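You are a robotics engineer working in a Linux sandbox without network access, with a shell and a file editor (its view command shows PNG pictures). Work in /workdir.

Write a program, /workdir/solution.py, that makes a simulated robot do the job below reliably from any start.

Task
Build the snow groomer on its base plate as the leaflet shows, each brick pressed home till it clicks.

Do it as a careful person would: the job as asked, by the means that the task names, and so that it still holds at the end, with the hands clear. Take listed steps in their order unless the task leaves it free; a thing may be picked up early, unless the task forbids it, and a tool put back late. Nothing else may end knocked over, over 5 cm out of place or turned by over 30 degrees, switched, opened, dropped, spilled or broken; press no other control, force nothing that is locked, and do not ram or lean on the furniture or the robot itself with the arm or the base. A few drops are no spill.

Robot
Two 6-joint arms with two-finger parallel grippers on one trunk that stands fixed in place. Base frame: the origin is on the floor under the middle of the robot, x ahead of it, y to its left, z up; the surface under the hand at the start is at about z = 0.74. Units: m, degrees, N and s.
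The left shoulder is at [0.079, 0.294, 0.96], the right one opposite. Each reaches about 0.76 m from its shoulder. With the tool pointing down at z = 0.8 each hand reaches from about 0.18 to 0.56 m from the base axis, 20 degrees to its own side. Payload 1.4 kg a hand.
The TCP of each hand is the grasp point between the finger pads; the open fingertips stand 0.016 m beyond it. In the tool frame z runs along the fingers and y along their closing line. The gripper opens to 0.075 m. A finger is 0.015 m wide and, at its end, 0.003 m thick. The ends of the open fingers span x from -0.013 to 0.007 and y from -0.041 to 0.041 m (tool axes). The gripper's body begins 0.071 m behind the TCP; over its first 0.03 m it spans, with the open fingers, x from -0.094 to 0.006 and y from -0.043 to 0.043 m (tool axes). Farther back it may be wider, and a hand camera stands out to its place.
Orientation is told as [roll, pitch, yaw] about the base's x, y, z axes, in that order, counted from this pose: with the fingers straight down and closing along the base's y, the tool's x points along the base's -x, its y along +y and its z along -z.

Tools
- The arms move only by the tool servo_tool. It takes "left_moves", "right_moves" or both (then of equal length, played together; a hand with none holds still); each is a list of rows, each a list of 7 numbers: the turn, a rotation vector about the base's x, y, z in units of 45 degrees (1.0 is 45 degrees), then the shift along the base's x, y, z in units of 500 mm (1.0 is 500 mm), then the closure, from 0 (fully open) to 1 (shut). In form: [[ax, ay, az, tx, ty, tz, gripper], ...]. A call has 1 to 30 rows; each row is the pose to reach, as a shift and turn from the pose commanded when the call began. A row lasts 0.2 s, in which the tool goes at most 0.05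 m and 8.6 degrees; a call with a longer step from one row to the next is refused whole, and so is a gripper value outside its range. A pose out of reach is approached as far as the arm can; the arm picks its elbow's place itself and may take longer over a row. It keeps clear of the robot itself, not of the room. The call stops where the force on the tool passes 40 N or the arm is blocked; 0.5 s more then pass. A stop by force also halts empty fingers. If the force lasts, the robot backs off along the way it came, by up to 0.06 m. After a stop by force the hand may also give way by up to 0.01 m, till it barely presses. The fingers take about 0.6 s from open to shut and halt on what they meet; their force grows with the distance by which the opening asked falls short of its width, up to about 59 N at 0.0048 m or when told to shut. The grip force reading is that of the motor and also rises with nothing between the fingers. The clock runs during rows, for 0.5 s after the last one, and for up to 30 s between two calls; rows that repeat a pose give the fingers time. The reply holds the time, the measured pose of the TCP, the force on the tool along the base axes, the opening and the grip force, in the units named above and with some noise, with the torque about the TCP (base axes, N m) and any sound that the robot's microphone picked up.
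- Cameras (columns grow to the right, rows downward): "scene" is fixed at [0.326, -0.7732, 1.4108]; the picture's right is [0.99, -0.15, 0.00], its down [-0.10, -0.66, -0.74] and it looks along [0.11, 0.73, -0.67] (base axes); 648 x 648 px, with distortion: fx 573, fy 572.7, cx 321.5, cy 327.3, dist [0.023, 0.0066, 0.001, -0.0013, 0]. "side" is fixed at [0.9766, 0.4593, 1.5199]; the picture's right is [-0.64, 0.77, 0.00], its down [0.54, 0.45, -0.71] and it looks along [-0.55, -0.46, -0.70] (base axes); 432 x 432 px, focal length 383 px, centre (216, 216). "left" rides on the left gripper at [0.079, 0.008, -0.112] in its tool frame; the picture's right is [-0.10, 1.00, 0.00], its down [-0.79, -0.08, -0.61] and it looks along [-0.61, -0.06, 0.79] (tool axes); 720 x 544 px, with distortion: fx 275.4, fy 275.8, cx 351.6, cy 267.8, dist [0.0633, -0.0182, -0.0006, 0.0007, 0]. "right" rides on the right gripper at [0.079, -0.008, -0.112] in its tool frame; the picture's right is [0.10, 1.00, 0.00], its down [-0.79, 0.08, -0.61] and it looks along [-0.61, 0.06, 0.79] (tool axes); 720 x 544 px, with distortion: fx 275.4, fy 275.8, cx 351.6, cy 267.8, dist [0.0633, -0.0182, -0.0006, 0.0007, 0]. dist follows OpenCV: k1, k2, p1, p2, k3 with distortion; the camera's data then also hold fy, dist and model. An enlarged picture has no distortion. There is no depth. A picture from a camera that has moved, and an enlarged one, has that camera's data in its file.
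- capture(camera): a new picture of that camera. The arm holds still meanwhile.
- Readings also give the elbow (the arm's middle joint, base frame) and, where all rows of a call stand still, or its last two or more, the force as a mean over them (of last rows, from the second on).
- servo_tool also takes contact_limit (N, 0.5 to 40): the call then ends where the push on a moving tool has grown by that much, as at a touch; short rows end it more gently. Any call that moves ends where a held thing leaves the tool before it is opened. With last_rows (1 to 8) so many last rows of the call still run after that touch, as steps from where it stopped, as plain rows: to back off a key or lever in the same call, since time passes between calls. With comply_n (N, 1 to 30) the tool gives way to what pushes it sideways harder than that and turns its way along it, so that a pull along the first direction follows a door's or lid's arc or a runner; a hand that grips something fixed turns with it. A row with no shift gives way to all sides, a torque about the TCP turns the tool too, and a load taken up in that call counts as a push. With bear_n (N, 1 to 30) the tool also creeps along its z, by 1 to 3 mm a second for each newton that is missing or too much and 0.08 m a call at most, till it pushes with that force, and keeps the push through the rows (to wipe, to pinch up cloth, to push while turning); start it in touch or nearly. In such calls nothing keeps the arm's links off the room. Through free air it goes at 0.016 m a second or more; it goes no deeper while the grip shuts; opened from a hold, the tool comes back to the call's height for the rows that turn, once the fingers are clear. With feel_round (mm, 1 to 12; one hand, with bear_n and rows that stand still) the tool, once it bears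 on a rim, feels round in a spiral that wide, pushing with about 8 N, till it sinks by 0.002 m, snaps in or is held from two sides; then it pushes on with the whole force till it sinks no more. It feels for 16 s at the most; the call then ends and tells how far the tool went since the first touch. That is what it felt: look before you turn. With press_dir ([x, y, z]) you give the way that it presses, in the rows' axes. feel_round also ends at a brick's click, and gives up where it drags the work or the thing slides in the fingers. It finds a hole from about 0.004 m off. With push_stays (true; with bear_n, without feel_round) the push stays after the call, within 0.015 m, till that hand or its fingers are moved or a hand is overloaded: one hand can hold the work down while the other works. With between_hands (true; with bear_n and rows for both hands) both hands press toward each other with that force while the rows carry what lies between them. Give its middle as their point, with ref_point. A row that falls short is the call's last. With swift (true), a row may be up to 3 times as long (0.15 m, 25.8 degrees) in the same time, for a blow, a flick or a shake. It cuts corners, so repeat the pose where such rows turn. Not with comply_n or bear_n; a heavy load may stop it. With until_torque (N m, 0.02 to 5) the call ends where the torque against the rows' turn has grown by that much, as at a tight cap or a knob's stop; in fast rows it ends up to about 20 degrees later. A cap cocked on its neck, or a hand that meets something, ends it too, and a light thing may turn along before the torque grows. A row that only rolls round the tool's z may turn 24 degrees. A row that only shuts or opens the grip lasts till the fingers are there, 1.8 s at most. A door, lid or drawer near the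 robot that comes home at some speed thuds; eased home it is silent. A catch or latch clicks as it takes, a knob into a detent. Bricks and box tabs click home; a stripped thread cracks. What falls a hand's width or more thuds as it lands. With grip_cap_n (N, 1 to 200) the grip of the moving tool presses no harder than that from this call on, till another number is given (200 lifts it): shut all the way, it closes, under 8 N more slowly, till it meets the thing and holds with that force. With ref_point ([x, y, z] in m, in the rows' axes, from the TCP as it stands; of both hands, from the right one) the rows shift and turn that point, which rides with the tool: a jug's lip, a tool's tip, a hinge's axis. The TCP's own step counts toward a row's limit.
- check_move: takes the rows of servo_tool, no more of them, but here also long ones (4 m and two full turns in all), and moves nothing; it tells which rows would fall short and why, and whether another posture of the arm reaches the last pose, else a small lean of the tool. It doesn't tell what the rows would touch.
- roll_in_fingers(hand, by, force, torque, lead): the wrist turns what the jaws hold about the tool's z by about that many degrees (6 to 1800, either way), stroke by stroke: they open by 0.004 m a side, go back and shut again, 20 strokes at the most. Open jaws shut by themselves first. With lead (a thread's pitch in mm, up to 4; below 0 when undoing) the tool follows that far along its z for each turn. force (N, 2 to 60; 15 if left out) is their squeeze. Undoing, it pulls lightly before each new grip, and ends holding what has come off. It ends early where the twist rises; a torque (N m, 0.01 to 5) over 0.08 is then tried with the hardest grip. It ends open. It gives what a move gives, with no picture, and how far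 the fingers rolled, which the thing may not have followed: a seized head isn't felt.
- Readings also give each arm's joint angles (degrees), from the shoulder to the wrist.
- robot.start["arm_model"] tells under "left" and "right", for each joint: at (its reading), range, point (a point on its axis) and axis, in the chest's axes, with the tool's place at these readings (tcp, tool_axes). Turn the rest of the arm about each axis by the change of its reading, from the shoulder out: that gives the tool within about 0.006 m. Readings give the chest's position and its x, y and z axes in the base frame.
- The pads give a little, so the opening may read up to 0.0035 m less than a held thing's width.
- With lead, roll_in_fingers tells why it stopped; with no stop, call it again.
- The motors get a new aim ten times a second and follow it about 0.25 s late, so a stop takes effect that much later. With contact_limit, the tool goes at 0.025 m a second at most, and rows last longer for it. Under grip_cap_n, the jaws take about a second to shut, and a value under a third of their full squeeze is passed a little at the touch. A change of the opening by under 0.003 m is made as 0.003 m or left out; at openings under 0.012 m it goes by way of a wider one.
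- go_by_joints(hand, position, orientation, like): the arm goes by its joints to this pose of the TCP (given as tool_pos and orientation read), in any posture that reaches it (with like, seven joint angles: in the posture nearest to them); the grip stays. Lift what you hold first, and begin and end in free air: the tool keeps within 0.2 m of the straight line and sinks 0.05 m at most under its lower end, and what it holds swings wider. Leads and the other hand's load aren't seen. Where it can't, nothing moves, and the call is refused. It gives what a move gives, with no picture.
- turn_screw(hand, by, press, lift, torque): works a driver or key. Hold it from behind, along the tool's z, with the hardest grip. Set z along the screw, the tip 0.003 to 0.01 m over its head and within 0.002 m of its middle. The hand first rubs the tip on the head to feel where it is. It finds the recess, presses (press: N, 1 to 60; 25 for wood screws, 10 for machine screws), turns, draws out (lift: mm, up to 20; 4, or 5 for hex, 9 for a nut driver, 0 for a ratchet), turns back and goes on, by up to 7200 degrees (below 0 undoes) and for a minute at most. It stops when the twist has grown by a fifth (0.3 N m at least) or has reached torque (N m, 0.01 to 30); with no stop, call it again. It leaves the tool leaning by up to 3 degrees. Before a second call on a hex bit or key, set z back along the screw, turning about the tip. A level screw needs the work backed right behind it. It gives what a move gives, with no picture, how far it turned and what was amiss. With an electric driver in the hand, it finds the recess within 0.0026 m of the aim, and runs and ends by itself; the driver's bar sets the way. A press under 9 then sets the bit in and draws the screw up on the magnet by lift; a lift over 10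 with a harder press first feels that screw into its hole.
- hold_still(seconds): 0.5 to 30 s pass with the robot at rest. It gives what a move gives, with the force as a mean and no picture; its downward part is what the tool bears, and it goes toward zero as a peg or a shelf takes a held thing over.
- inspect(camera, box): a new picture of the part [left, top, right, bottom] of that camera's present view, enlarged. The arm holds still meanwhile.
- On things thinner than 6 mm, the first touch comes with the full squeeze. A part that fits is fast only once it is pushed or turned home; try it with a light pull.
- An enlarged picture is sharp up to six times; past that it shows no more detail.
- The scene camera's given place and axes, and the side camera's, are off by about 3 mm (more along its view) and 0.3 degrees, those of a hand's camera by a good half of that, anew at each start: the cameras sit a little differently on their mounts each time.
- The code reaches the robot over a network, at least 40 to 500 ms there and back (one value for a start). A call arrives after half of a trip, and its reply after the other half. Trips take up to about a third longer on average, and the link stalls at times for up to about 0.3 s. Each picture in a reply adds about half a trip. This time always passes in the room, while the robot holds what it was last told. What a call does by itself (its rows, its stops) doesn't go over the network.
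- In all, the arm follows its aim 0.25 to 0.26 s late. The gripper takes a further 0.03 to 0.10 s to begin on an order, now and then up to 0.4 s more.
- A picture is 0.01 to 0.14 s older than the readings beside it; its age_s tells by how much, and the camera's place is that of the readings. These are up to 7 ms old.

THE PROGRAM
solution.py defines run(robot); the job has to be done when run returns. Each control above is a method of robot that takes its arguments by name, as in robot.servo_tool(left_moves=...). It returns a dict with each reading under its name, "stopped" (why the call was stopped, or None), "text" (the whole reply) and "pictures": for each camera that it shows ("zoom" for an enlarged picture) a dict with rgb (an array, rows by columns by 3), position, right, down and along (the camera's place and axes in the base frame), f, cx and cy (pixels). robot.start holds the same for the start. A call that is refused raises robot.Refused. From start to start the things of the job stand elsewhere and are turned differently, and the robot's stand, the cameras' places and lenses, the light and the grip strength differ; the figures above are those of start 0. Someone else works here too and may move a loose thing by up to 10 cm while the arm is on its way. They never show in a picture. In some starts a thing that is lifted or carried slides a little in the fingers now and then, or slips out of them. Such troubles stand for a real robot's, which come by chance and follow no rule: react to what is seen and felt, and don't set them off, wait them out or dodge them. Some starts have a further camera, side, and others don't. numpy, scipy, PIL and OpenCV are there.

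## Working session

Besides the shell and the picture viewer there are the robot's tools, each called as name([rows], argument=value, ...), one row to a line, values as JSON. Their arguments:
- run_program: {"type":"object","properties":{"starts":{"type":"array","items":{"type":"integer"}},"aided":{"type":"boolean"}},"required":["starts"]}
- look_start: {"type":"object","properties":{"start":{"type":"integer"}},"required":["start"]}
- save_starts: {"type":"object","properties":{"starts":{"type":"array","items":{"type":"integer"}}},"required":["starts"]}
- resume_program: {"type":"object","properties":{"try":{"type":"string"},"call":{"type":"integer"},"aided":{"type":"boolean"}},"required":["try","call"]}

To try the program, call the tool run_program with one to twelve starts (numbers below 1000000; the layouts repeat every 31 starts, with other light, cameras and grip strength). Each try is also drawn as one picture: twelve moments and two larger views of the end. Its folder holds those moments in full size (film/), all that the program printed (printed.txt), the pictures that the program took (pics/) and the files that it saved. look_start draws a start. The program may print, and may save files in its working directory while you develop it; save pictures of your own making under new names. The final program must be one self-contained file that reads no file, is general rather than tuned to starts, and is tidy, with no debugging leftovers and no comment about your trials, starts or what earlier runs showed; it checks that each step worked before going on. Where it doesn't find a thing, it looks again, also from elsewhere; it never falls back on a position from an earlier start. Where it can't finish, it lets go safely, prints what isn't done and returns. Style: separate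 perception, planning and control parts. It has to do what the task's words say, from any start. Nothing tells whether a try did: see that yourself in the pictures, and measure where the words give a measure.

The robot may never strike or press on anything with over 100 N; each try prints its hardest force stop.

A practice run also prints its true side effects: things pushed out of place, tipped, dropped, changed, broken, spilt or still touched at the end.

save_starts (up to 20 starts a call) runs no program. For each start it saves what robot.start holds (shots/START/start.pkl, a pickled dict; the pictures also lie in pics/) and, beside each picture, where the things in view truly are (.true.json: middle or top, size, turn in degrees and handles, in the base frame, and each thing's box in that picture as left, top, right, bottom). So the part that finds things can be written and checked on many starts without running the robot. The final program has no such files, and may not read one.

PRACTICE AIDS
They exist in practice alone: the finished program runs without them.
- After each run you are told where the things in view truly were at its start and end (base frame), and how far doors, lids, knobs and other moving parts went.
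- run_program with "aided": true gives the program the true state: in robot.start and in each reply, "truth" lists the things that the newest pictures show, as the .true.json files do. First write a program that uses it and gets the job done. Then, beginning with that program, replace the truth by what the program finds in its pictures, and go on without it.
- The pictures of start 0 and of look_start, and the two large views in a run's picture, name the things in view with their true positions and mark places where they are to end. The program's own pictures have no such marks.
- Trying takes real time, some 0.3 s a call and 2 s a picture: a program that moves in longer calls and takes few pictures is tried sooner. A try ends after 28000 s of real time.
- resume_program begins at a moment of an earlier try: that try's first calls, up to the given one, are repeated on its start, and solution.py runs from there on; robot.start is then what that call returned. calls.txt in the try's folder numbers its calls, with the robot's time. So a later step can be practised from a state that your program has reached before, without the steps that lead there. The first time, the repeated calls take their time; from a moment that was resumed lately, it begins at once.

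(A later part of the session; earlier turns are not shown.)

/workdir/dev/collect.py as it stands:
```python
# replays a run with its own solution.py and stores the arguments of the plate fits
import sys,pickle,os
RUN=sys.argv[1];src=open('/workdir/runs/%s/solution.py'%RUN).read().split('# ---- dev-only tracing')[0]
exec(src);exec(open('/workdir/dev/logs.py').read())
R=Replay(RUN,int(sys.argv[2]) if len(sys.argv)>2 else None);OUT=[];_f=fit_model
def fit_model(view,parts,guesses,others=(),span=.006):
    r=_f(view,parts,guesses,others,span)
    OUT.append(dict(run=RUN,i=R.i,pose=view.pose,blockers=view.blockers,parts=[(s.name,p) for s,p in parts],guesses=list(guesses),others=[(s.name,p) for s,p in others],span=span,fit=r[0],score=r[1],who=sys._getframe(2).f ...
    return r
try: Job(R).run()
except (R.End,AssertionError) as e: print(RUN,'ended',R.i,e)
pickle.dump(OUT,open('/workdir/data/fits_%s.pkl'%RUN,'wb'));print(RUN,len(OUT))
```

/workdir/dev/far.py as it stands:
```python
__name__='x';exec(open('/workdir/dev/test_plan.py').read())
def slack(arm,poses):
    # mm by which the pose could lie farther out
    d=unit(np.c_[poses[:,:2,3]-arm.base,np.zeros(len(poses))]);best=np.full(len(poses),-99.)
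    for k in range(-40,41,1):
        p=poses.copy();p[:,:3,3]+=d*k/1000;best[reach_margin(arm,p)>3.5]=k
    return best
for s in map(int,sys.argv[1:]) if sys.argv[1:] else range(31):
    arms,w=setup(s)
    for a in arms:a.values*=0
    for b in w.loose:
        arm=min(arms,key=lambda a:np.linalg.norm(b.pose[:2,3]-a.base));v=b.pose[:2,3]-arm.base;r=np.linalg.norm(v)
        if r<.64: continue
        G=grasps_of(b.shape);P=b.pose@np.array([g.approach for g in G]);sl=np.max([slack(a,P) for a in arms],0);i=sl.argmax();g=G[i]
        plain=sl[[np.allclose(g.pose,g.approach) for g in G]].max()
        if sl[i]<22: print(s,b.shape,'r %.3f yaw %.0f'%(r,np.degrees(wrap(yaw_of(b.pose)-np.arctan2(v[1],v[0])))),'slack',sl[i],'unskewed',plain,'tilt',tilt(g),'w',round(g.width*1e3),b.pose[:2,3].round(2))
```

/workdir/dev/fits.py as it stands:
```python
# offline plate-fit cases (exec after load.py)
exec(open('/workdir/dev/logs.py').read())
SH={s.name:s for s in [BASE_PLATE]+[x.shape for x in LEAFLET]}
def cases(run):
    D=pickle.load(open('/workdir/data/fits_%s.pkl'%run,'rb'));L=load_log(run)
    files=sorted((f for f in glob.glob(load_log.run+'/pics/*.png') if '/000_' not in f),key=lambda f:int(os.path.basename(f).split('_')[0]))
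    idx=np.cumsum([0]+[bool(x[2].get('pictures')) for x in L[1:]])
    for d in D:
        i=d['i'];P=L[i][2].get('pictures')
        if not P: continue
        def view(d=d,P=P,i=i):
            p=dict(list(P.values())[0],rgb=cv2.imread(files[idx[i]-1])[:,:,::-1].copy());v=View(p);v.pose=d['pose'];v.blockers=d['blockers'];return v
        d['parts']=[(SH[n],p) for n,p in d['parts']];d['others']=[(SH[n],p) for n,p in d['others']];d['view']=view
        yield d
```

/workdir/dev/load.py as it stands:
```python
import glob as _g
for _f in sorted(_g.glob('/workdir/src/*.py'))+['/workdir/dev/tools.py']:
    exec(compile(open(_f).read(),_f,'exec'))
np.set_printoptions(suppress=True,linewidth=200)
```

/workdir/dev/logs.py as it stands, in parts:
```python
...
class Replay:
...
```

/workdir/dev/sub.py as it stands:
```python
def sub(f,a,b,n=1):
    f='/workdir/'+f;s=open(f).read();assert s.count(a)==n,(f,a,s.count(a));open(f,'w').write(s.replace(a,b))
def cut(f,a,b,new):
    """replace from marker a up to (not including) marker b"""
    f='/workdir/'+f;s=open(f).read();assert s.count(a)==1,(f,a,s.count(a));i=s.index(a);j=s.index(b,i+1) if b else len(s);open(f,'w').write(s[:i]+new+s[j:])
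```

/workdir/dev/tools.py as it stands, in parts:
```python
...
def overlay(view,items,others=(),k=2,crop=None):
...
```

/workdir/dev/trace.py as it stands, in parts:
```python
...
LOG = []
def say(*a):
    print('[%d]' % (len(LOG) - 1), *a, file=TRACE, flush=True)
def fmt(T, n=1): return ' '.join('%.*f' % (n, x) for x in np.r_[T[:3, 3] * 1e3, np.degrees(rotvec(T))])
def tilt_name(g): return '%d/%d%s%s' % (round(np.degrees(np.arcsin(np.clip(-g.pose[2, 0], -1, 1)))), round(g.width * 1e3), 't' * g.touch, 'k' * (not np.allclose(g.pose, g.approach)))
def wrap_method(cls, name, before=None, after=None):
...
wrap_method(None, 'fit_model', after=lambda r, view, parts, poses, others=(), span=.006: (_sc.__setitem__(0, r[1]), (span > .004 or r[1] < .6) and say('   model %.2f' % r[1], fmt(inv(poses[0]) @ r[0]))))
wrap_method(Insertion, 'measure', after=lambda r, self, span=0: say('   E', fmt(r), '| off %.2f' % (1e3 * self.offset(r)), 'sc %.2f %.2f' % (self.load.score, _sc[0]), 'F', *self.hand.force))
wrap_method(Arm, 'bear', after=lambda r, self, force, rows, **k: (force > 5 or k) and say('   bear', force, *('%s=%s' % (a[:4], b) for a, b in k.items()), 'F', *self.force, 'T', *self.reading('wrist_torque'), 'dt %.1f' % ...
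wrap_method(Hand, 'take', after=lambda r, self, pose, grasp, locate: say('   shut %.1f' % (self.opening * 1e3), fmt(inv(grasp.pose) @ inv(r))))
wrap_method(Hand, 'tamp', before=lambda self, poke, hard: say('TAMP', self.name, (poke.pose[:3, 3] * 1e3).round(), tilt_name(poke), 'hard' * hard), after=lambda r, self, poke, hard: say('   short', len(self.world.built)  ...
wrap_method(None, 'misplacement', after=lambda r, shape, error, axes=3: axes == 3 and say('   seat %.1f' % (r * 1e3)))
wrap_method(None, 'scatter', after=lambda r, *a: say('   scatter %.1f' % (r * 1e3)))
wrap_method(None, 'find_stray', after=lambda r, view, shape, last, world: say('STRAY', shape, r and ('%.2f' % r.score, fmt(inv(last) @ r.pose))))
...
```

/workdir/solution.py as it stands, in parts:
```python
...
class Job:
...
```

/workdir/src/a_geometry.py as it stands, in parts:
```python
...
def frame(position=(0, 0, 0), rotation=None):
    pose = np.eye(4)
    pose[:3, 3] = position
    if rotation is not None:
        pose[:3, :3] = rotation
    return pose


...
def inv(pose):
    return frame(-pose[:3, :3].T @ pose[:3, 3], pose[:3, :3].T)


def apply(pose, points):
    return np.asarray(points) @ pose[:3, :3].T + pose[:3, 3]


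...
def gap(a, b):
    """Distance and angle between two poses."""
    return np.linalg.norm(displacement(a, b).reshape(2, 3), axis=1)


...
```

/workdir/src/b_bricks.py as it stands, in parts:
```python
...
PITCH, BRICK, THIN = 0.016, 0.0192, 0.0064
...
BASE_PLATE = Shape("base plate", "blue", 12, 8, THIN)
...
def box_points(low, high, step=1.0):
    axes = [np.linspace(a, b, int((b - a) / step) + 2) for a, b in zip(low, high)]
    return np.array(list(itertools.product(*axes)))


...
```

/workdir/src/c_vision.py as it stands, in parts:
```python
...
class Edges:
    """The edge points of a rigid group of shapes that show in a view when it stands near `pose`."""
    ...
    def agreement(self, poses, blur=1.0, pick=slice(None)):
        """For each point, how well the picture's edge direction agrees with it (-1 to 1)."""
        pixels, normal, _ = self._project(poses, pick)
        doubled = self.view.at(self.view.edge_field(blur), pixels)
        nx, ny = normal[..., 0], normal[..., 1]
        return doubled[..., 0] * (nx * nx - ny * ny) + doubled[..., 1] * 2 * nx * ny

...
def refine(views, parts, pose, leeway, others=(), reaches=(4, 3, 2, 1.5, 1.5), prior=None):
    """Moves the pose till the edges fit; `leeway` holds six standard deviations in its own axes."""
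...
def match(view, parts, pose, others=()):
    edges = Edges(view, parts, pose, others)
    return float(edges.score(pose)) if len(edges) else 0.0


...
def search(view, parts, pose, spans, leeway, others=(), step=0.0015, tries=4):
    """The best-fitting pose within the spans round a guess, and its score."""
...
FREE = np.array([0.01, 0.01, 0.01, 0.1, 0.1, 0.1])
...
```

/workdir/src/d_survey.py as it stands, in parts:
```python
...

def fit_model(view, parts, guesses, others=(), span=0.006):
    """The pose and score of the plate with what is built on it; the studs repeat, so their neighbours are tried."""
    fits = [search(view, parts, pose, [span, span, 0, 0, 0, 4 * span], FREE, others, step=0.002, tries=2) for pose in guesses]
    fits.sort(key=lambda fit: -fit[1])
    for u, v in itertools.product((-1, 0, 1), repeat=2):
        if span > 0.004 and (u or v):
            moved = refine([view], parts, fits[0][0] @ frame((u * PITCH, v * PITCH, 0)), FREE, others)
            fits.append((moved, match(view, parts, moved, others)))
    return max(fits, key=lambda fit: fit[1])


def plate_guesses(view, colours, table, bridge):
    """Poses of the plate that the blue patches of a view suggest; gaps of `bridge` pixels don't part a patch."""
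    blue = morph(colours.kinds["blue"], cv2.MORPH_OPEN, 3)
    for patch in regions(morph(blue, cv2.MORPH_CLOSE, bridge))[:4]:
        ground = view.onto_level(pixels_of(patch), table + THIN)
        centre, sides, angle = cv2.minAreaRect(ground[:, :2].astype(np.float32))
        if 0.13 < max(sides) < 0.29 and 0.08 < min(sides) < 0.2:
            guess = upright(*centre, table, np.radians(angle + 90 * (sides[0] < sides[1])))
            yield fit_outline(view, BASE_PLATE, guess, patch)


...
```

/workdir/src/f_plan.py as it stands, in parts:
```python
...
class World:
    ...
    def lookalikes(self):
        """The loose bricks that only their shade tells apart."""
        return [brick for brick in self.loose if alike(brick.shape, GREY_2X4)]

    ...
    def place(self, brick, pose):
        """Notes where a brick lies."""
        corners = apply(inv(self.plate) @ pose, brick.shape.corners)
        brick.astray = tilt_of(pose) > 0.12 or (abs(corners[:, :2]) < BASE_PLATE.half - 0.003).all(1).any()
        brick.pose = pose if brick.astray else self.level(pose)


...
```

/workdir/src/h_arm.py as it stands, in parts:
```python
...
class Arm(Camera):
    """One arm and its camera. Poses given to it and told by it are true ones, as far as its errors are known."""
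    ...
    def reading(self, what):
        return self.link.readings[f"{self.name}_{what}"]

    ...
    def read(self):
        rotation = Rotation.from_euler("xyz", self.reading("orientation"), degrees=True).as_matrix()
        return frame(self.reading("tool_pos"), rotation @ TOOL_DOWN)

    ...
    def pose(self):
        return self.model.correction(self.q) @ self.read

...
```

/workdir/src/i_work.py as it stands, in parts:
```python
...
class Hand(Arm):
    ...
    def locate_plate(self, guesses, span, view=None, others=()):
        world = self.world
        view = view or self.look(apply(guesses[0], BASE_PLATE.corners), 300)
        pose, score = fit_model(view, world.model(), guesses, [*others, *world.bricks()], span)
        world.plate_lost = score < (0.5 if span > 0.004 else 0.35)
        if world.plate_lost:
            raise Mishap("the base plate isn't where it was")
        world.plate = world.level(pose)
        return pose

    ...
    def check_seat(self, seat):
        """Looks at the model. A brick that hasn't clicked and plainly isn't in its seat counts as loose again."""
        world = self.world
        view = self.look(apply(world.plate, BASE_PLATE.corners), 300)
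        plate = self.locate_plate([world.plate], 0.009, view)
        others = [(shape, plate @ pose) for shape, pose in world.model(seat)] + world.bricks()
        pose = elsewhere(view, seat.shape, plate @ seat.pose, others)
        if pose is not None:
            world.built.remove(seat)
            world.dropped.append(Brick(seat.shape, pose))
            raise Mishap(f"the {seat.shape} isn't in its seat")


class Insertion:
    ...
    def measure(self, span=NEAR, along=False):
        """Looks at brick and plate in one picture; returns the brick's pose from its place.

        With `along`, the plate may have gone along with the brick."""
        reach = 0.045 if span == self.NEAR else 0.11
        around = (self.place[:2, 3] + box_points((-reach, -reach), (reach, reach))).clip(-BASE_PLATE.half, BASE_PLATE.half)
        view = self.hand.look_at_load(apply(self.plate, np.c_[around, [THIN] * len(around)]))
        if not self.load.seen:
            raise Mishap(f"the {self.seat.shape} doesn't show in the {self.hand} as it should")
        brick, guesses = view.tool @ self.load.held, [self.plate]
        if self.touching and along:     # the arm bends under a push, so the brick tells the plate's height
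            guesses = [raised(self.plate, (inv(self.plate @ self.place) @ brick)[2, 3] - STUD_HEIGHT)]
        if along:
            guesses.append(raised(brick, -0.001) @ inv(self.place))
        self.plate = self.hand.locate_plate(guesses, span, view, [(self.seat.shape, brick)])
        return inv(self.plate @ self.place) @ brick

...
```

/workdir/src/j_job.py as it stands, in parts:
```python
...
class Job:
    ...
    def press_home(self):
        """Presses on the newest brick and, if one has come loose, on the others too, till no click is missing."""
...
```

```bash
cd /workdir; python3 - <<'E'
exec(open('/workdir/dev/sub.py').read())
cut('src/d_survey.py','def fit_model(','def plate_guesses','''def fit_model(view, parts, guesses, others=(), span=0.006):
    """The pose and score of the plate with what is built on it; the studs repeat, so their neighbours are tried."""
    def weighed(pose):
        edges = Edges(view, parts, pose, others)
        return ((edges.agreement(pose) - 0.3) * (1 + edges.on_body)).sum() if len(edges) else -np.inf, pose

    poses = [search(view, parts, pose, [span, span, 0, 0, 0, 4 * span], FREE, others, step=0.002, tries=2)[0] for pose in guesses]
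    fits = [weighed(pose) for pose in poses + [refine([view], parts, pose, FREE, others) for pose in guesses]]
    evidence, best = max(fits, key=lambda fit: fit[0])
    for _ in range(3 if span > 0.004 else 0):
        fits = [weighed(refine([view], parts, best @ frame((u * PITCH, v * PITCH, 0)), FREE, others))
                for u, v in itertools.product((-1, 0, 1), repeat=2) if u or v]
        more, other = max(fits, key=lambda fit: fit[0])
        if more < evidence + 10:
            break
        evidence, best = more, other
    return best, match(view, parts, best, others)


''')
f='src/i_work.py'
sub(f,'''        reach = 0.045 if span == self.NEAR else 0.11
        around = (self.place[:2, 3] + box_points((-reach, -reach), (reach, reach))).clip(-BASE_PLATE.half, BASE_PLATE.half)
''','''        reach, rim = (0.045, BASE_PLATE.half) if span == self.NEAR else (0.11, BASE_PLATE.half + 0.02)
        around = (self.place[:2, 3] + box_points((-reach, -reach), (reach, reach))).clip(-rim, rim)
''')
sub(f,'''apply(guesses[0], BASE_PLATE.corners), 300)''','''apply(guesses[0], BASE_PLATE.corners * 1.2), 300)''')
sub(f,'''apply(world.plate, BASE_PLATE.corners), 300)''','''apply(world.plate, BASE_PLATE.corners * 1.2), 300)''')
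E
cat > /tmp/ev3.py <<'E'
exec(open('/workdir/dev/load.py').read());exec(open('/workdir/dev/fits.py').read())
import sys,time
for run in sys.argv[1:]:
  n=0;t=time.time()
  for k,d in enumerate(cases('019_start'+run)):
    if d['who']=='find_plate' or (k%3 and d['score']>.62): continue
    v=d['view']();p,sc=fit_model(v,d['parts'],d['guesses'],d['others'],d['span']);n+=1
    if gap(p,d['fit'])[0]>.0005 or sc<.6: print(run,d['i'],d['who'],d['span'],'old %.2f new %.2f'%(d['score'],sc),fmt(inv(d['fit'])@p),'from guess',fmt(inv(d['guesses'][0])@p)[:3],flush=True)
  print(n,time.time()-t)
E
export OMP_NUM_THREADS=1; timeout 500 python3 /tmp/ev3.py 63; ls data
```

```text
63 175 measure 0.003 old 0.21 new 0.21 [0.0, 0.0, 0.0, 0.0, 0.0, 0.0] from guess [-0.01, -0.03, -0.05]
63 184 track_plate 0.0096 old 0.55 new 0.55 [0.0, 0.0, 0.0, 0.0, 0.0, 0.0] from guess [2.33, 1.17, -0.64]
63 186 track_plate 0.003 old 0.51 new 0.49 [-1.56, -0.32, -1.16, -0.23, -0.25, 0.31] from guess [0.34, 0.54, -0.88]
63 188 track_plate 0.0024 old 0.52 new 0.52 [0.0, 0.0, 0.0, 0.0, 0.0, 0.0] from guess [-0.25, -0.31, -0.13]
63 194 check_seat 0.009 old 0.58 new 0.58 [0.0, 0.0, 0.0, 0.0, 0.0, 0.0] from guess [-1.82, -0.19, -0.07]
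63 206 track_plate 0.0096 old 0.56 new 0.56 [0.0, 0.0, 0.0, 0.0, 0.0, 0.0] from guess [3.33, 1.15, 0.02]
63 208 track_plate 0.003 old 0.54 new 0.54 [0.0, 0.0, 0.0, 0.0, 0.0, 0.0] from guess [-1.45, 0.52, -0.35]
63 215 check_seat 0.009 old 0.58 new 0.58 [0.0, 0.0, 0.0, 0.0, 0.0, 0.0] from guess [0.39, -3.34, 0.29]
63 252 measure 0.003 old 0.20 new 0.20 [0.0, 0.0, 0.0, 0.0, 0.0, 0.0] from guess [0.05, 0.02, 0.01]
63 263 track_plate 0.003 old 0.59 new 0.61 [-1.4, 0.6, -0.61, -1.97, 1.09, -0.45] from guess [-0.99, -0.5, -0.16]
63 361 measure 0.003 old 0.57 new 0.57 [0.0, 0.0, 0.0, 0.0, 0.0, 0.0] from guess [0.03, 1.09, -0.81]
63 363 measure 0.003 old 0.58 new 0.58 [0.0, 0.0, 0.0, 0.0, 0.0, 0.0] from guess [-0.42, -0.04, 0.57]
63 366 measure 0.003 old 0.57 new 0.57 [-0.36, 0.03, 0.87, -0.45, 2.05, -0.18] from guess [-0.03, -0.07, 0.08]
63 370 measure 0.003 old 0.54 new 0.56 [0.24, -0.08, 1.28, -0.47, 1.97, -0.05] from guess [-0.04, -0.11, 0.11]
85 112.83561825752258
fits_019_start62.pkl
fits_019_start63.pkl
fits_019_start64.pkl
fits_019_start65.pkl
```

```bash
cd /workdir; cat > /tmp/ov.py <<'E'
exec(open('/workdir/dev/load.py').read());exec(open('/workdir/dev/fits.py').read())
import sys
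ims=[];want=list(map(int,sys.argv[2:]))
for d in cases('019_start'+sys.argv[1]):
    if d['i'] in want:
        v=d['view']();p,sc=fit_model(v,d['parts'],d['guesses'],d['others'],d['span']);print(d['i'],sc)
        im=overlay(v,[(d['parts'],p)],d['others'],k=1.3);ims.append(cv2.resize(im,(900,680)))
cv2.imwrite('/tmp/m.png',np.hstack(ims))
E
python3 /tmp/ov.py 63 184 366
```

```text
184 0.551208439793111
366 0.5711974582063211
```

View /tmp/m.png

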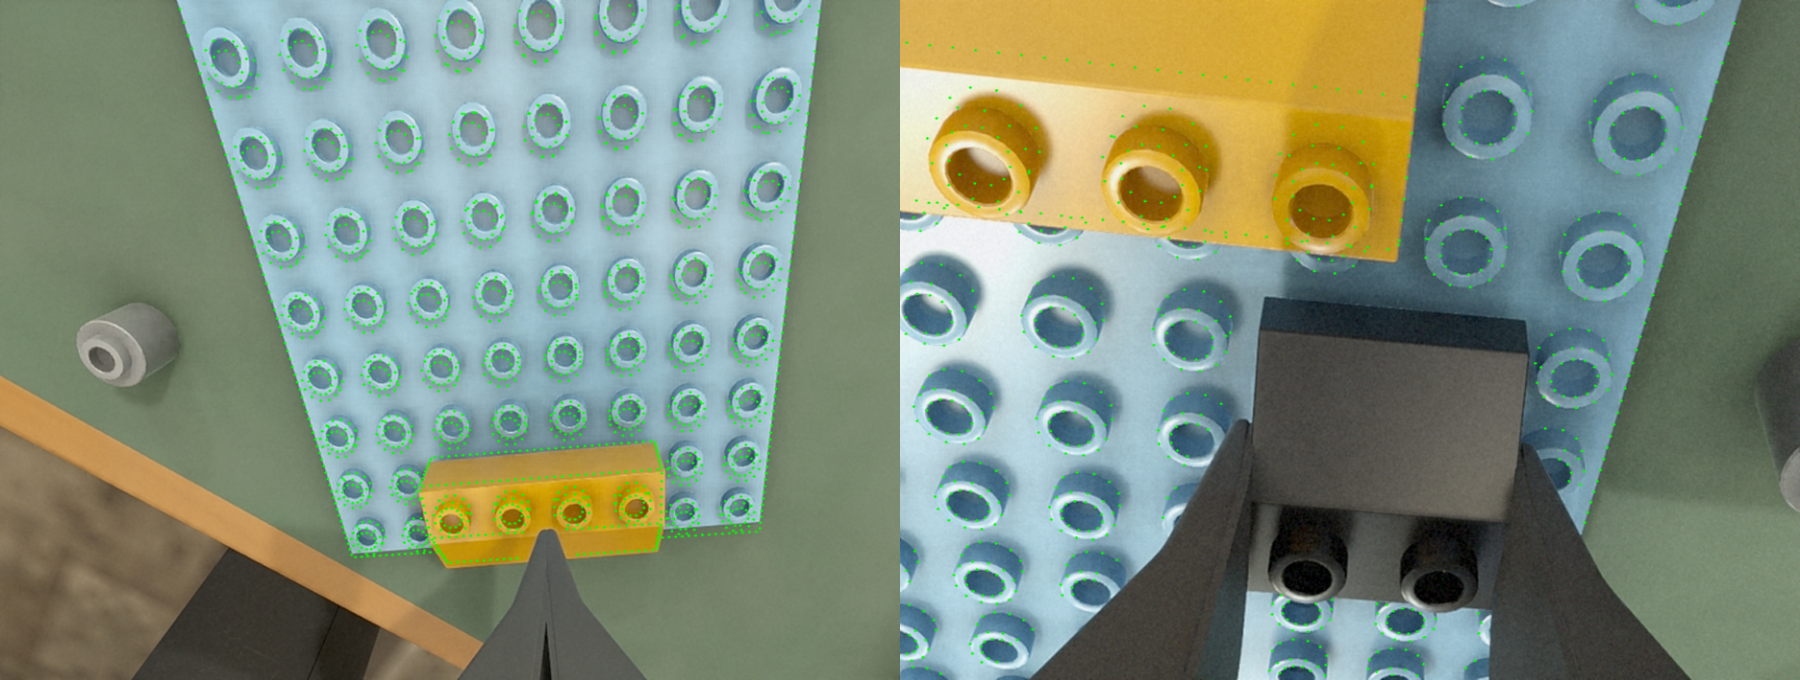

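```bash
cd /workdir; pkill -f collect.py; pkill -f "for s in"; python3 - <<'E'
exec(open('/workdir/dev/sub.py').read())
f='dev/trace.py'
sub(f,"after=lambda r, self, span=0: say('   E'","after=lambda r, self, span=0, along=0: say('   E' + 'w' * (span > .004)")
cut(f,"wrap_method(Arm, 'bear'","wrap_method(Hand, 'take'","""wrap_method(Arm, 'bear', after=lambda r, self, force, rows, **k: k and say('   feel', 'F', *self.force, 'dt %.1f' % (r['time_s'] - [x[2]['time_s'] for x in LOG[:-1] if 'time_s' in x[2]][-1])))
wrap_method(Arm, 'press', after=lambda r, self, force, point: say('   press %.0f' % force, 'F', *self.force, 'T', *self.reading('wrist_torque')))
""")
cut(f,"wrap_method(Hand, 'tamp'","wrap_method(None, 'scatter'","""wrap_method(Hand, 'tamp', before=lambda self, poke: say('TAMP', self.name, (poke.pose[:3, 3] * 1e3).round(), tilt_name(poke)), after=lambda r, self, poke: say('   short', self.unclicked))
wrap_method(None, 'elsewhere', after=lambda r, view, shape, pose, others: say('   seat', shape, r is not None and fmt(inv(pose) @ r)))
""")
E
dev/build.sh dev/trace.py
cat > /tmp/rp.py <<'E'
exec(open('/workdir/dev/load.py').read());exec(open('/workdir/dev/logs.py').read())
R=Replay('019_start62',130)
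J=Job(R)
try: J.run()
except (R.End,AssertionError) as e: print('ended',R.i,repr(e))
for b in J.world.lookalikes(): print(b.shape,np.round(b.shades,2))
E
OMP_NUM_THREADS=1 timeout 500 python3 /tmp/rp.py
```

```text
the black 2x4 brick isn't where it was
ended 84 AssertionError((84, 'servo_tool', 'inspect'))
white 2x4 brick [0.35 0.55 0.29]
black 2x4 brick [-0.81 -0.79 -0.84]
grey 2x4 brick [-0.19  0.05 -0.2  -0.42]
black 2x4 brick [-1.33]
```

run_program(starts=[81,85,86,91,70,71])

```text
start 81: the program ran to its end; ended at 1202 s after 711 calls; force stops 2, the hardest at 46 N; side effects: none; picture: runs/021_start81/film.png
truly, at the start (base frame, m): light blue base plate middle [0.631, -0.189, 0.745], turned -1.0 degrees; yellow two-by-four sloped brick middle [0.443, -0.106, 0.752], turned -20.0 degrees; grey two-by-four brick middle [0.673, 0.079, 0.752], turned 65.0 degrees; black two-by-two sloped brick middle [0.444, -0.422, 0.752], turned -168.0 degrees; black two-by-two sloped brick middle [0.732, -0.441, 0.752], turned -83.0 degrees; black two-by-four brick middle [0.437, -0.194, 0.752], turned 6.0 degrees; black two-by-four brick middle [0.438, 0.381, 0.752], turned 51.0 degrees; red two-by-six brick middle [0.513, 0.013, 0.752], turned -52.0 degrees; yellow one-by-two brick middle [0.489, 0.212, 0.752], turned 51.0 degrees; yellow one-by-two brick middle [0.476, 0.275, 0.752], turned 85.0 degrees; red two-by-six brick middle [0.438, -0.3, 0.752], turned -133.0 degrees; white two-by-four brick middle [0.639, -0.028, 0.752], turned -151.0 degrees; red two-by-four sloped brick middle [0.534, -0.432, 0.752], turned -68.0 degrees; red two-by-four building plate middle [0.487, -0.555, 0.745], turned 101.0 degrees; orange round brick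 middle [0.578, 0.189, 0.752], turned 132.0 degrees; grey round brick middle [0.478, 0.091, 0.752], turned -88.0 degrees
truly, at the end (base frame, m): light blue base plate middle [0.458, -0.284, 0.745], turned -59.0 degrees; yellow two-by-four sloped brick middle [0.499, -0.352, 0.758], turned -59.0 degrees; grey two-by-four brick middle [0.417, -0.215, 0.758], turned -149.0 degrees; black two-by-two sloped brick middle [0.447, -0.328, 0.758], turned -59.0 degrees; black two-by-two sloped brick middle [0.502, -0.295, 0.758], turned -59.0 degrees; black two-by-four brick middle [0.422, -0.286, 0.758], turned -59.0 degrees; black two-by-four brick middle [0.477, -0.253, 0.758], turned 121.0 degrees; red two-by-six brick middle [0.441, -0.256, 0.777], turned 31.0 degrees; yellow one-by-two brick middle [0.443, -0.321, 0.777], turned 31.0 degrees; yellow one-by-two brick middle [0.497, -0.288, 0.777], turned 31.0 degrees; red two-by-six brick middle [0.458, -0.284, 0.777], turned -149.0 degrees; white two-by-four brick middle [0.458, -0.284, 0.797], turned 31.0 degrees; red two-by-four sloped brick middle [0.441, -0.256, 0.797], turned 121.0 degrees; red two-by-four building plate middle [0.458, -0.284, 0.809], turned -149.0 degrees; orange round brick middle [0.458, -0.284, 0.822], turned 121.0 degrees; grey round brick middle [0.425, -0.276, 0.816], turned -135.0 degrees
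the right hand shut at 42 mm instead of 32 mm

start 85: the program ran to its end; ended at 1364 s after 776 calls; force stops 2, the hardest at 45 N; side effects: none; picture: runs/021_start85/film.png
truly, at the start (base frame, m): light blue base plate middle [0.624, -0.035, 0.745], turned -12.0 degrees; yellow two-by-four sloped brick middle [0.515, -0.231, 0.752], turned 69.0 degrees; grey two-by-four brick middle [0.379, 0.128, 0.752], turned -66.0 degrees; black two-by-two sloped brick middle [0.767, -0.316, 0.752], turned -1.0 degrees; black two-by-two sloped brick middle [0.443, -0.189, 0.752], turned -1.0 degrees; black two-by-four brick middle [0.434, -0.47, 0.752], turned -106.0 degrees; black two-by-four brick middle [0.451, -0.042, 0.752], turned -145.0 degrees; red two-by-six brick middle [0.561, 0.23, 0.752], turned 78.0 degrees; yellow one-by-two brick middle [0.372, 0.375, 0.752], turned -60.0 degrees; yellow one-by-two brick middle [0.471, 0.126, 0.752], turned -110.0 degrees; red two-by-six brick middle [0.59, -0.195, 0.752], turned 81.0 degrees; white two-by-four brick middle [0.38, 0.038, 0.752], turned -81.0 degrees; red two-by-four sloped brick middle [0.546, -0.345, 0.752], turned -43.0 degrees; red two-by-four building plate middle [0.592, -0.482, 0.745], turned 76.0 degrees; orange round brick middle [0.499, 0.398, 0.752], turned 103.0 degrees; grey round brick middle [0.446, 0.072, 0.752], turned 150.0 degrees
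truly, at the end (base frame, m): light blue base plate middle [0.518, 0.264, 0.745], turned -77.0 degrees; yellow two-by-four sloped brick middle [0.536, 0.186, 0.758], turned -77.0 degrees; grey two-by-four brick middle [0.5, 0.342, 0.758], turned 13.0 degrees; black two-by-two sloped brick middle [0.556, 0.24, 0.758], turned -77.0 degrees; black two-by-two sloped brick middle [0.494, 0.226, 0.758], turned -77.0 degrees; black two-by-four brick middle [0.546, 0.287, 0.758], turned -77.0 degrees; black two-by-four brick middle [0.483, 0.272, 0.758], turned -77.0 degrees; red two-by-six brick middle [0.518, 0.264, 0.777], turned -167.0 degrees; yellow one-by-two brick middle [0.492, 0.233, 0.777], turned -167.0 degrees; yellow one-by-two brick middle [0.555, 0.248, 0.777], turned -167.0 degrees; red two-by-six brick middle [0.511, 0.295, 0.777], turned -167.0 degrees; white two-by-four brick middle [0.518, 0.264, 0.797], turned 13.0 degrees; red two-by-four sloped brick middle [0.511, 0.295, 0.797], turned 103.0 degrees; red two-by-four building plate middle [0.518, 0.264, 0.809], turned -167.0 degrees; orange round brick middle [0.518, 0.264, 0.822], turned -77.0 degrees; grey round brick middle [0.489, 0.282, 0.816], turned 76.0 degrees
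the grey 2x4 brick isn't where it was

start 86: the program ran to its end; ended at 286 s after 148 calls; force stops 0; side effects: none; picture: runs/021_start86/film.png
truly, at the start (base frame, m): light blue base plate middle [0.594, -0.045, 0.745], turned -24.0 degrees; yellow two-by-four sloped brick middle [0.768, -0.321, 0.752], turned -123.0 degrees; grey two-by-four brick middle [0.446, 0.242, 0.752], turned -102.0 degrees; black two-by-two sloped brick middle [0.501, -0.258, 0.752], turned -58.0 degrees; black two-by-two sloped brick middle [0.563, -0.177, 0.752], turned 180.0 degrees; black two-by-four brick middle [0.637, -0.258, 0.752], turned 49.0 degrees; black two-by-four brick middle [0.398, 0.107, 0.752], turned -99.0 degrees; red two-by-six brick middle [0.69, 0.315, 0.752], turned -140.0 degrees; yellow one-by-two brick middle [0.481, 0.086, 0.752], turned -158.0 degrees; yellow one-by-two brick middle [0.657, 0.221, 0.752], turned 120.0 degrees; red two-by-six brick middle [0.426, -0.043, 0.752], turned -62.0 degrees; white two-by-four brick middle [0.506, 0.209, 0.752], turned -93.0 degrees; red two-by-four sloped brick middle [0.469, -0.192, 0.752], turned -88.0 degrees; red two-by-four building plate middle [0.437, -0.444, 0.745], turned 14.0 degrees; orange round brick middle [0.538, 0.331, 0.752], turned -60.0 degrees; grey round brick middle [0.41, 0.357, 0.752], turned 41.0 degrees
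truly, at the end (base frame, m): light blue base plate middle [0.514, 0.184, 0.745], turned -91.0 degrees; yellow two-by-four sloped brick middle [0.768, -0.321, 0.752], turned -123.0 degrees; grey two-by-four brick middle [0.515, 0.264, 0.758], turned 179.0 degrees; black two-by-two sloped brick middle [0.501, -0.258, 0.752], turned -58.0 degrees; black two-by-two sloped brick middle [0.563, -0.177, 0.752], turned 180.0 degrees; black two-by-four brick middle [0.637, -0.258, 0.752], turned 49.0 degrees; black two-by-four brick middle [0.398, 0.107, 0.752], turned -99.0 degrees; red two-by-six brick middle [0.69, 0.315, 0.752], turned -140.0 degrees; yellow one-by-two brick middle [0.419, 0.455, 0.752], turned -92.0 degrees; yellow one-by-two brick middle [0.657, 0.221, 0.752], turned 120.0 degrees; red two-by-six brick middle [0.426, -0.043, 0.752], turned -62.0 degrees; white two-by-four brick middle [0.577, 0.411, 0.752], turned -62.0 degrees; red two-by-four sloped brick middle [0.469, -0.192, 0.752], turned -88.0 degrees; red two-by-four building plate middle [0.437, -0.444, 0.745], turned 14.0 degrees; orange round brick middle [0.538, 0.331, 0.752], turned -60.0 degrees; grey round brick middle [0.41, 0.357, 0.752], turned 41.0 degrees
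no way on is seen
no way on is seen
not done: the yellow 2x4 slope of step 2
not done: the black 2x2 slope of step 3
not done: the black 2x2 slope of step 3
not done: the black 2x4 brick of step 4
not done: the black 2x4 brick of step 4
not done: the yellow 1x2 brick of step 5
not done: the yellow 1x2 brick of step 5
not done: the red 2x6 brick of step 5
not done: the red 2x6 brick of step 6
not done: the white 2x4 brick of step 7
not done: the red 2x4 plate of step 8
not done: the red 2x4 slope of step 8
not done: the grey round brick of step 9
not done: the orange round brick of step 9

start 91: the program ran to its end; ended at 1522 s after 785 calls; force stops 4, the hardest at 42 N; side effects: none; picture: runs/021_start91/film.png
truly, at the start (base frame, m): light blue base plate middle [0.625, -0.04, 0.745], turned -151.0 degrees; yellow two-by-four sloped brick middle [0.702, -0.386, 0.752], turned 24.0 degrees; grey two-by-four brick middle [0.521, 0.111, 0.752], turned -169.0 degrees; black two-by-two sloped brick middle [0.469, -0.468, 0.752], turned -17.0 degrees; black two-by-two sloped brick middle [0.501, -0.314, 0.752], turned -89.0 degrees; black two-by-four brick middle [0.604, -0.533, 0.752], turned 58.0 degrees; black two-by-four brick middle [0.478, 0.232, 0.752], turned -92.0 degrees; red two-by-six brick middle [0.58, 0.424, 0.752], turned 119.0 degrees; yellow one-by-two brick middle [0.753, 0.262, 0.752], turned -12.0 degrees; yellow one-by-two brick middle [0.425, 0.211, 0.752], turned -33.0 degrees; red two-by-six brick middle [0.547, -0.219, 0.752], turned 180.0 degrees; white two-by-four brick middle [0.43, -0.015, 0.752], turned -150.0 degrees; red two-by-four sloped brick middle [0.433, -0.09, 0.752], turned 92.0 degrees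; red two-by-four building plate middle [0.727, -0.241, 0.745], turned 114.0 degrees; orange round brick middle [0.674, 0.171, 0.752], turned -82.0 degrees; grey round brick middle [0.461, 0.156, 0.752], turned -63.0 degrees
truly, at the end (base frame, m): light blue base plate middle [0.451, -0.183, 0.745], turned -91.0 degrees; yellow two-by-four sloped brick middle [0.453, -0.103, 0.758], turned 89.0 degrees; grey two-by-four brick middle [0.45, -0.263, 0.758], turned -1.0 degrees; black two-by-two sloped brick middle [0.42, -0.151, 0.758], turned 89.0 degrees; black two-by-two sloped brick middle [0.484, -0.152, 0.758], turned 89.0 degrees; black two-by-four brick middle [0.483, -0.2, 0.758], turned 89.0 degrees; black two-by-four brick middle [0.419, -0.199, 0.758], turned 89.0 degrees; red two-by-six brick middle [0.451, -0.215, 0.777], turned -1.0 degrees; yellow one-by-two brick middle [0.42, -0.159, 0.777], turned 179.0 degrees; yellow one-by-two brick middle [0.484, -0.16, 0.777], turned -1.0 degrees; red two-by-six brick middle [0.451, -0.183, 0.777], turned -1.0 degrees; white two-by-four brick middle [0.451, -0.183, 0.796], turned 179.0 degrees; red two-by-four sloped brick middle [0.451, -0.215, 0.797], turned -91.0 degrees; red two-by-four building plate middle [0.451, -0.183, 0.809], turned -1.0 degrees; orange round brick middle [0.674, 0.171, 0.752], turned -82.0 degrees; grey round brick middle [0.511, -0.252, 0.76], turned -166.0 degrees
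the right hand doesn't reach far enough
the right hand touched something on its way down
the grey round brick isn't in its seat
no way on is seen
no way on is seen
not done: the grey round brick of step 9
not done: the orange round brick of step 9

start 70: the program ran to its end; ended at 1130 s after 527 calls; force stops 2, the hardest at 42 N; side effects: none; picture: runs/021_start70/film.png
truly, at the start (base frame, m): light blue base plate middle [0.596, -0.054, 0.745], turned -100.0 degrees; yellow two-by-four sloped brick middle [0.425, 0.142, 0.752], turned 99.0 degrees; grey two-by-four brick middle [0.579, 0.157, 0.752], turned 48.0 degrees; black two-by-two sloped brick middle [0.614, -0.318, 0.752], turned -79.0 degrees; black two-by-two sloped brick middle [0.372, -0.055, 0.752], turned 126.0 degrees; black two-by-four brick middle [0.408, -0.388, 0.752], turned 59.0 degrees; black two-by-four brick middle [0.446, -0.068, 0.752], turned -62.0 degrees; red two-by-six brick middle [0.414, 0.343, 0.752], turned 76.0 degrees; yellow one-by-two brick middle [0.657, 0.314, 0.752], turned 106.0 degrees; yellow one-by-two brick middle [0.371, 0.239, 0.752], turned -126.0 degrees; red two-by-six brick middle [0.577, -0.209, 0.752], turned 180.0 degrees; white two-by-four brick middle [0.399, 0.031, 0.752], turned -168.0 degrees; red two-by-four sloped brick middle [0.551, -0.504, 0.752], turned 29.0 degrees; red two-by-four building plate middle [0.528, -0.355, 0.745], turned -66.0 degrees; orange round brick middle [0.493, 0.223, 0.752], turned 169.0 degrees; grey round brick middle [0.372, 0.187, 0.752], turned 170.0 degrees
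truly, at the end (base frame, m): light blue base plate middle [0.485, -0.185, 0.745], turned -146.0 degrees; yellow two-by-four sloped brick middle [0.418, -0.23, 0.758], turned -146.0 degrees; grey two-by-four brick middle [0.551, -0.141, 0.758], turned -56.0 degrees; black two-by-two sloped brick middle [0.52, -0.394, 0.757], turned 165.0 degrees; black two-by-two sloped brick middle [0.44, -0.176, 0.758], turned -147.0 degrees; black two-by-four brick middle [0.606, -0.406, 0.752], turned 93.0 degrees; black two-by-four brick middle [0.446, -0.068, 0.752], turned -62.0 degrees; red two-by-six brick middle [0.414, 0.343, 0.752], turned 76.0 degrees; yellow one-by-two brick middle [0.657, 0.314, 0.752], turned 106.0 degrees; yellow one-by-two brick middle [0.371, 0.239, 0.752], turned -126.0 degrees; red two-by-six brick middle [0.463, -0.534, 0.752], turned 93.0 degrees; white two-by-four brick middle [0.399, 0.031, 0.752], turned -168.0 degrees; red two-by-four sloped brick middle [0.551, -0.504, 0.752], turned 29.0 degrees; red two-by-four building plate middle [0.528, -0.355, 0.745], turned -66.0 degrees; orange round brick middle [0.493, 0.223, 0.752], turned 169.0 degrees; grey round brick middle [0.372, 0.187, 0.752], turned 170.0 degrees
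the red 2x6 brick isn't where it was
something is in the way of the red 2x6 brick
the right hand doesn't reach far enough
the right hand doesn't reach far enough
the black 2x2 slope isn't where it was
the right hand doesn't reach far enough
the right hand touched something on its way down
the black 2x2 slope isn't where it was
the black 2x2 slope isn't where it was
the black 2x2 slope isn't where it was
the black 2x2 slope isn't where it was
the black 2x2 slope isn't where it was
the black 2x2 slope isn't where it was
the black 2x2 slope isn't where it was
the black 2x2 slope isn't where it was
the black 2x2 slope isn't where it was
the black 2x2 slope isn't where it was
not done: the black 2x2 slope of step 3
not done: the black 2x4 brick of step 4
not done: the black 2x4 brick of step 4
not done: the yellow 1x2 brick of step 5
not done: the yellow 1x2 brick of step 5
not done: the red 2x6 brick of step 5
not done: the red 2x6 brick of step 6
not done: the white 2x4 brick of step 7
not done: the red 2x4 plate of step 8
not done: the red 2x4 slope of step 8
not done: the grey round brick of step 9
not done: the orange round brick of step 9

start 71: the program ran to its end; ended at 1571 s after 864 calls; force stops 4, the hardest at 44 N; side effects: none; picture: runs/021_start71/film.png
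truly, at the start (base frame, m): light blue base plate middle [0.571, -0.113, 0.745], turned 98.0 degrees; yellow two-by-four sloped brick middle [0.55, -0.308, 0.752], turned -15.0 degrees; grey two-by-four brick middle [0.519, 0.051, 0.752], turned -179.0 degrees; black two-by-two sloped brick middle [0.352, -0.379, 0.752], turned -82.0 degrees; black two-by-two sloped brick middle [0.551, -0.447, 0.752], turned 51.0 degrees; black two-by-four brick middle [0.429, -0.502, 0.752], turned 58.0 degrees; black two-by-four brick middle [0.52, 0.143, 0.752], turned -52.0 degrees; red two-by-six brick middle [0.496, 0.334, 0.752], turned 133.0 degrees; yellow one-by-two brick middle [0.404, 0.347, 0.752], turned 15.0 degrees; yellow one-by-two brick middle [0.364, 0.199, 0.752], turned -119.0 degrees; red two-by-six brick middle [0.412, -0.02, 0.752], turned -143.0 degrees; white two-by-four brick middle [0.343, -0.231, 0.752], turned 172.0 degrees; red two-by-four sloped brick middle [0.374, -0.158, 0.752], turned 0.0 degrees; red two-by-four building plate middle [0.454, -0.23, 0.745], turned -98.0 degrees; orange round brick middle [0.405, 0.125, 0.752], turned 66.0 degrees; grey round brick middle [0.452, 0.217, 0.752], turned -140.0 degrees
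truly, at the end (base frame, m): light blue base plate middle [0.457, -0.202, 0.745], turned 107.0 degrees; yellow two-by-four sloped brick middle [0.48, -0.278, 0.758], turned -73.0 degrees; grey two-by-four brick middle [0.434, -0.125, 0.758], turned -163.0 degrees; black two-by-two sloped brick middle [0.435, -0.241, 0.758], turned -73.0 degrees; black two-by-two sloped brick middle [0.496, -0.223, 0.758], turned -73.0 degrees; black two-by-four brick middle [0.421, -0.195, 0.758], turned 107.0 degrees; black two-by-four brick middle [0.483, -0.177, 0.758], turned -73.0 degrees; red two-by-six brick middle [0.447, -0.171, 0.777], turned -163.0 degrees; yellow one-by-two brick middle [0.494, -0.215, 0.777], turned 17.0 degrees; yellow one-by-two brick middle [0.433, -0.234, 0.777], turned -163.0 degrees; red two-by-six brick middle [0.457, -0.202, 0.777], turned -163.0 degrees; white two-by-four brick middle [0.457, -0.202, 0.797], turned -163.0 degrees; red two-by-four sloped brick middle [0.447, -0.171, 0.797], turned 107.0 degrees; red two-by-four building plate middle [0.457, -0.202, 0.809], turned -163.0 degrees; orange round brick middle [0.457, -0.202, 0.822], turned 17.0 degrees; grey round brick middle [0.426, -0.186, 0.816], turned 157.0 degrees
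```

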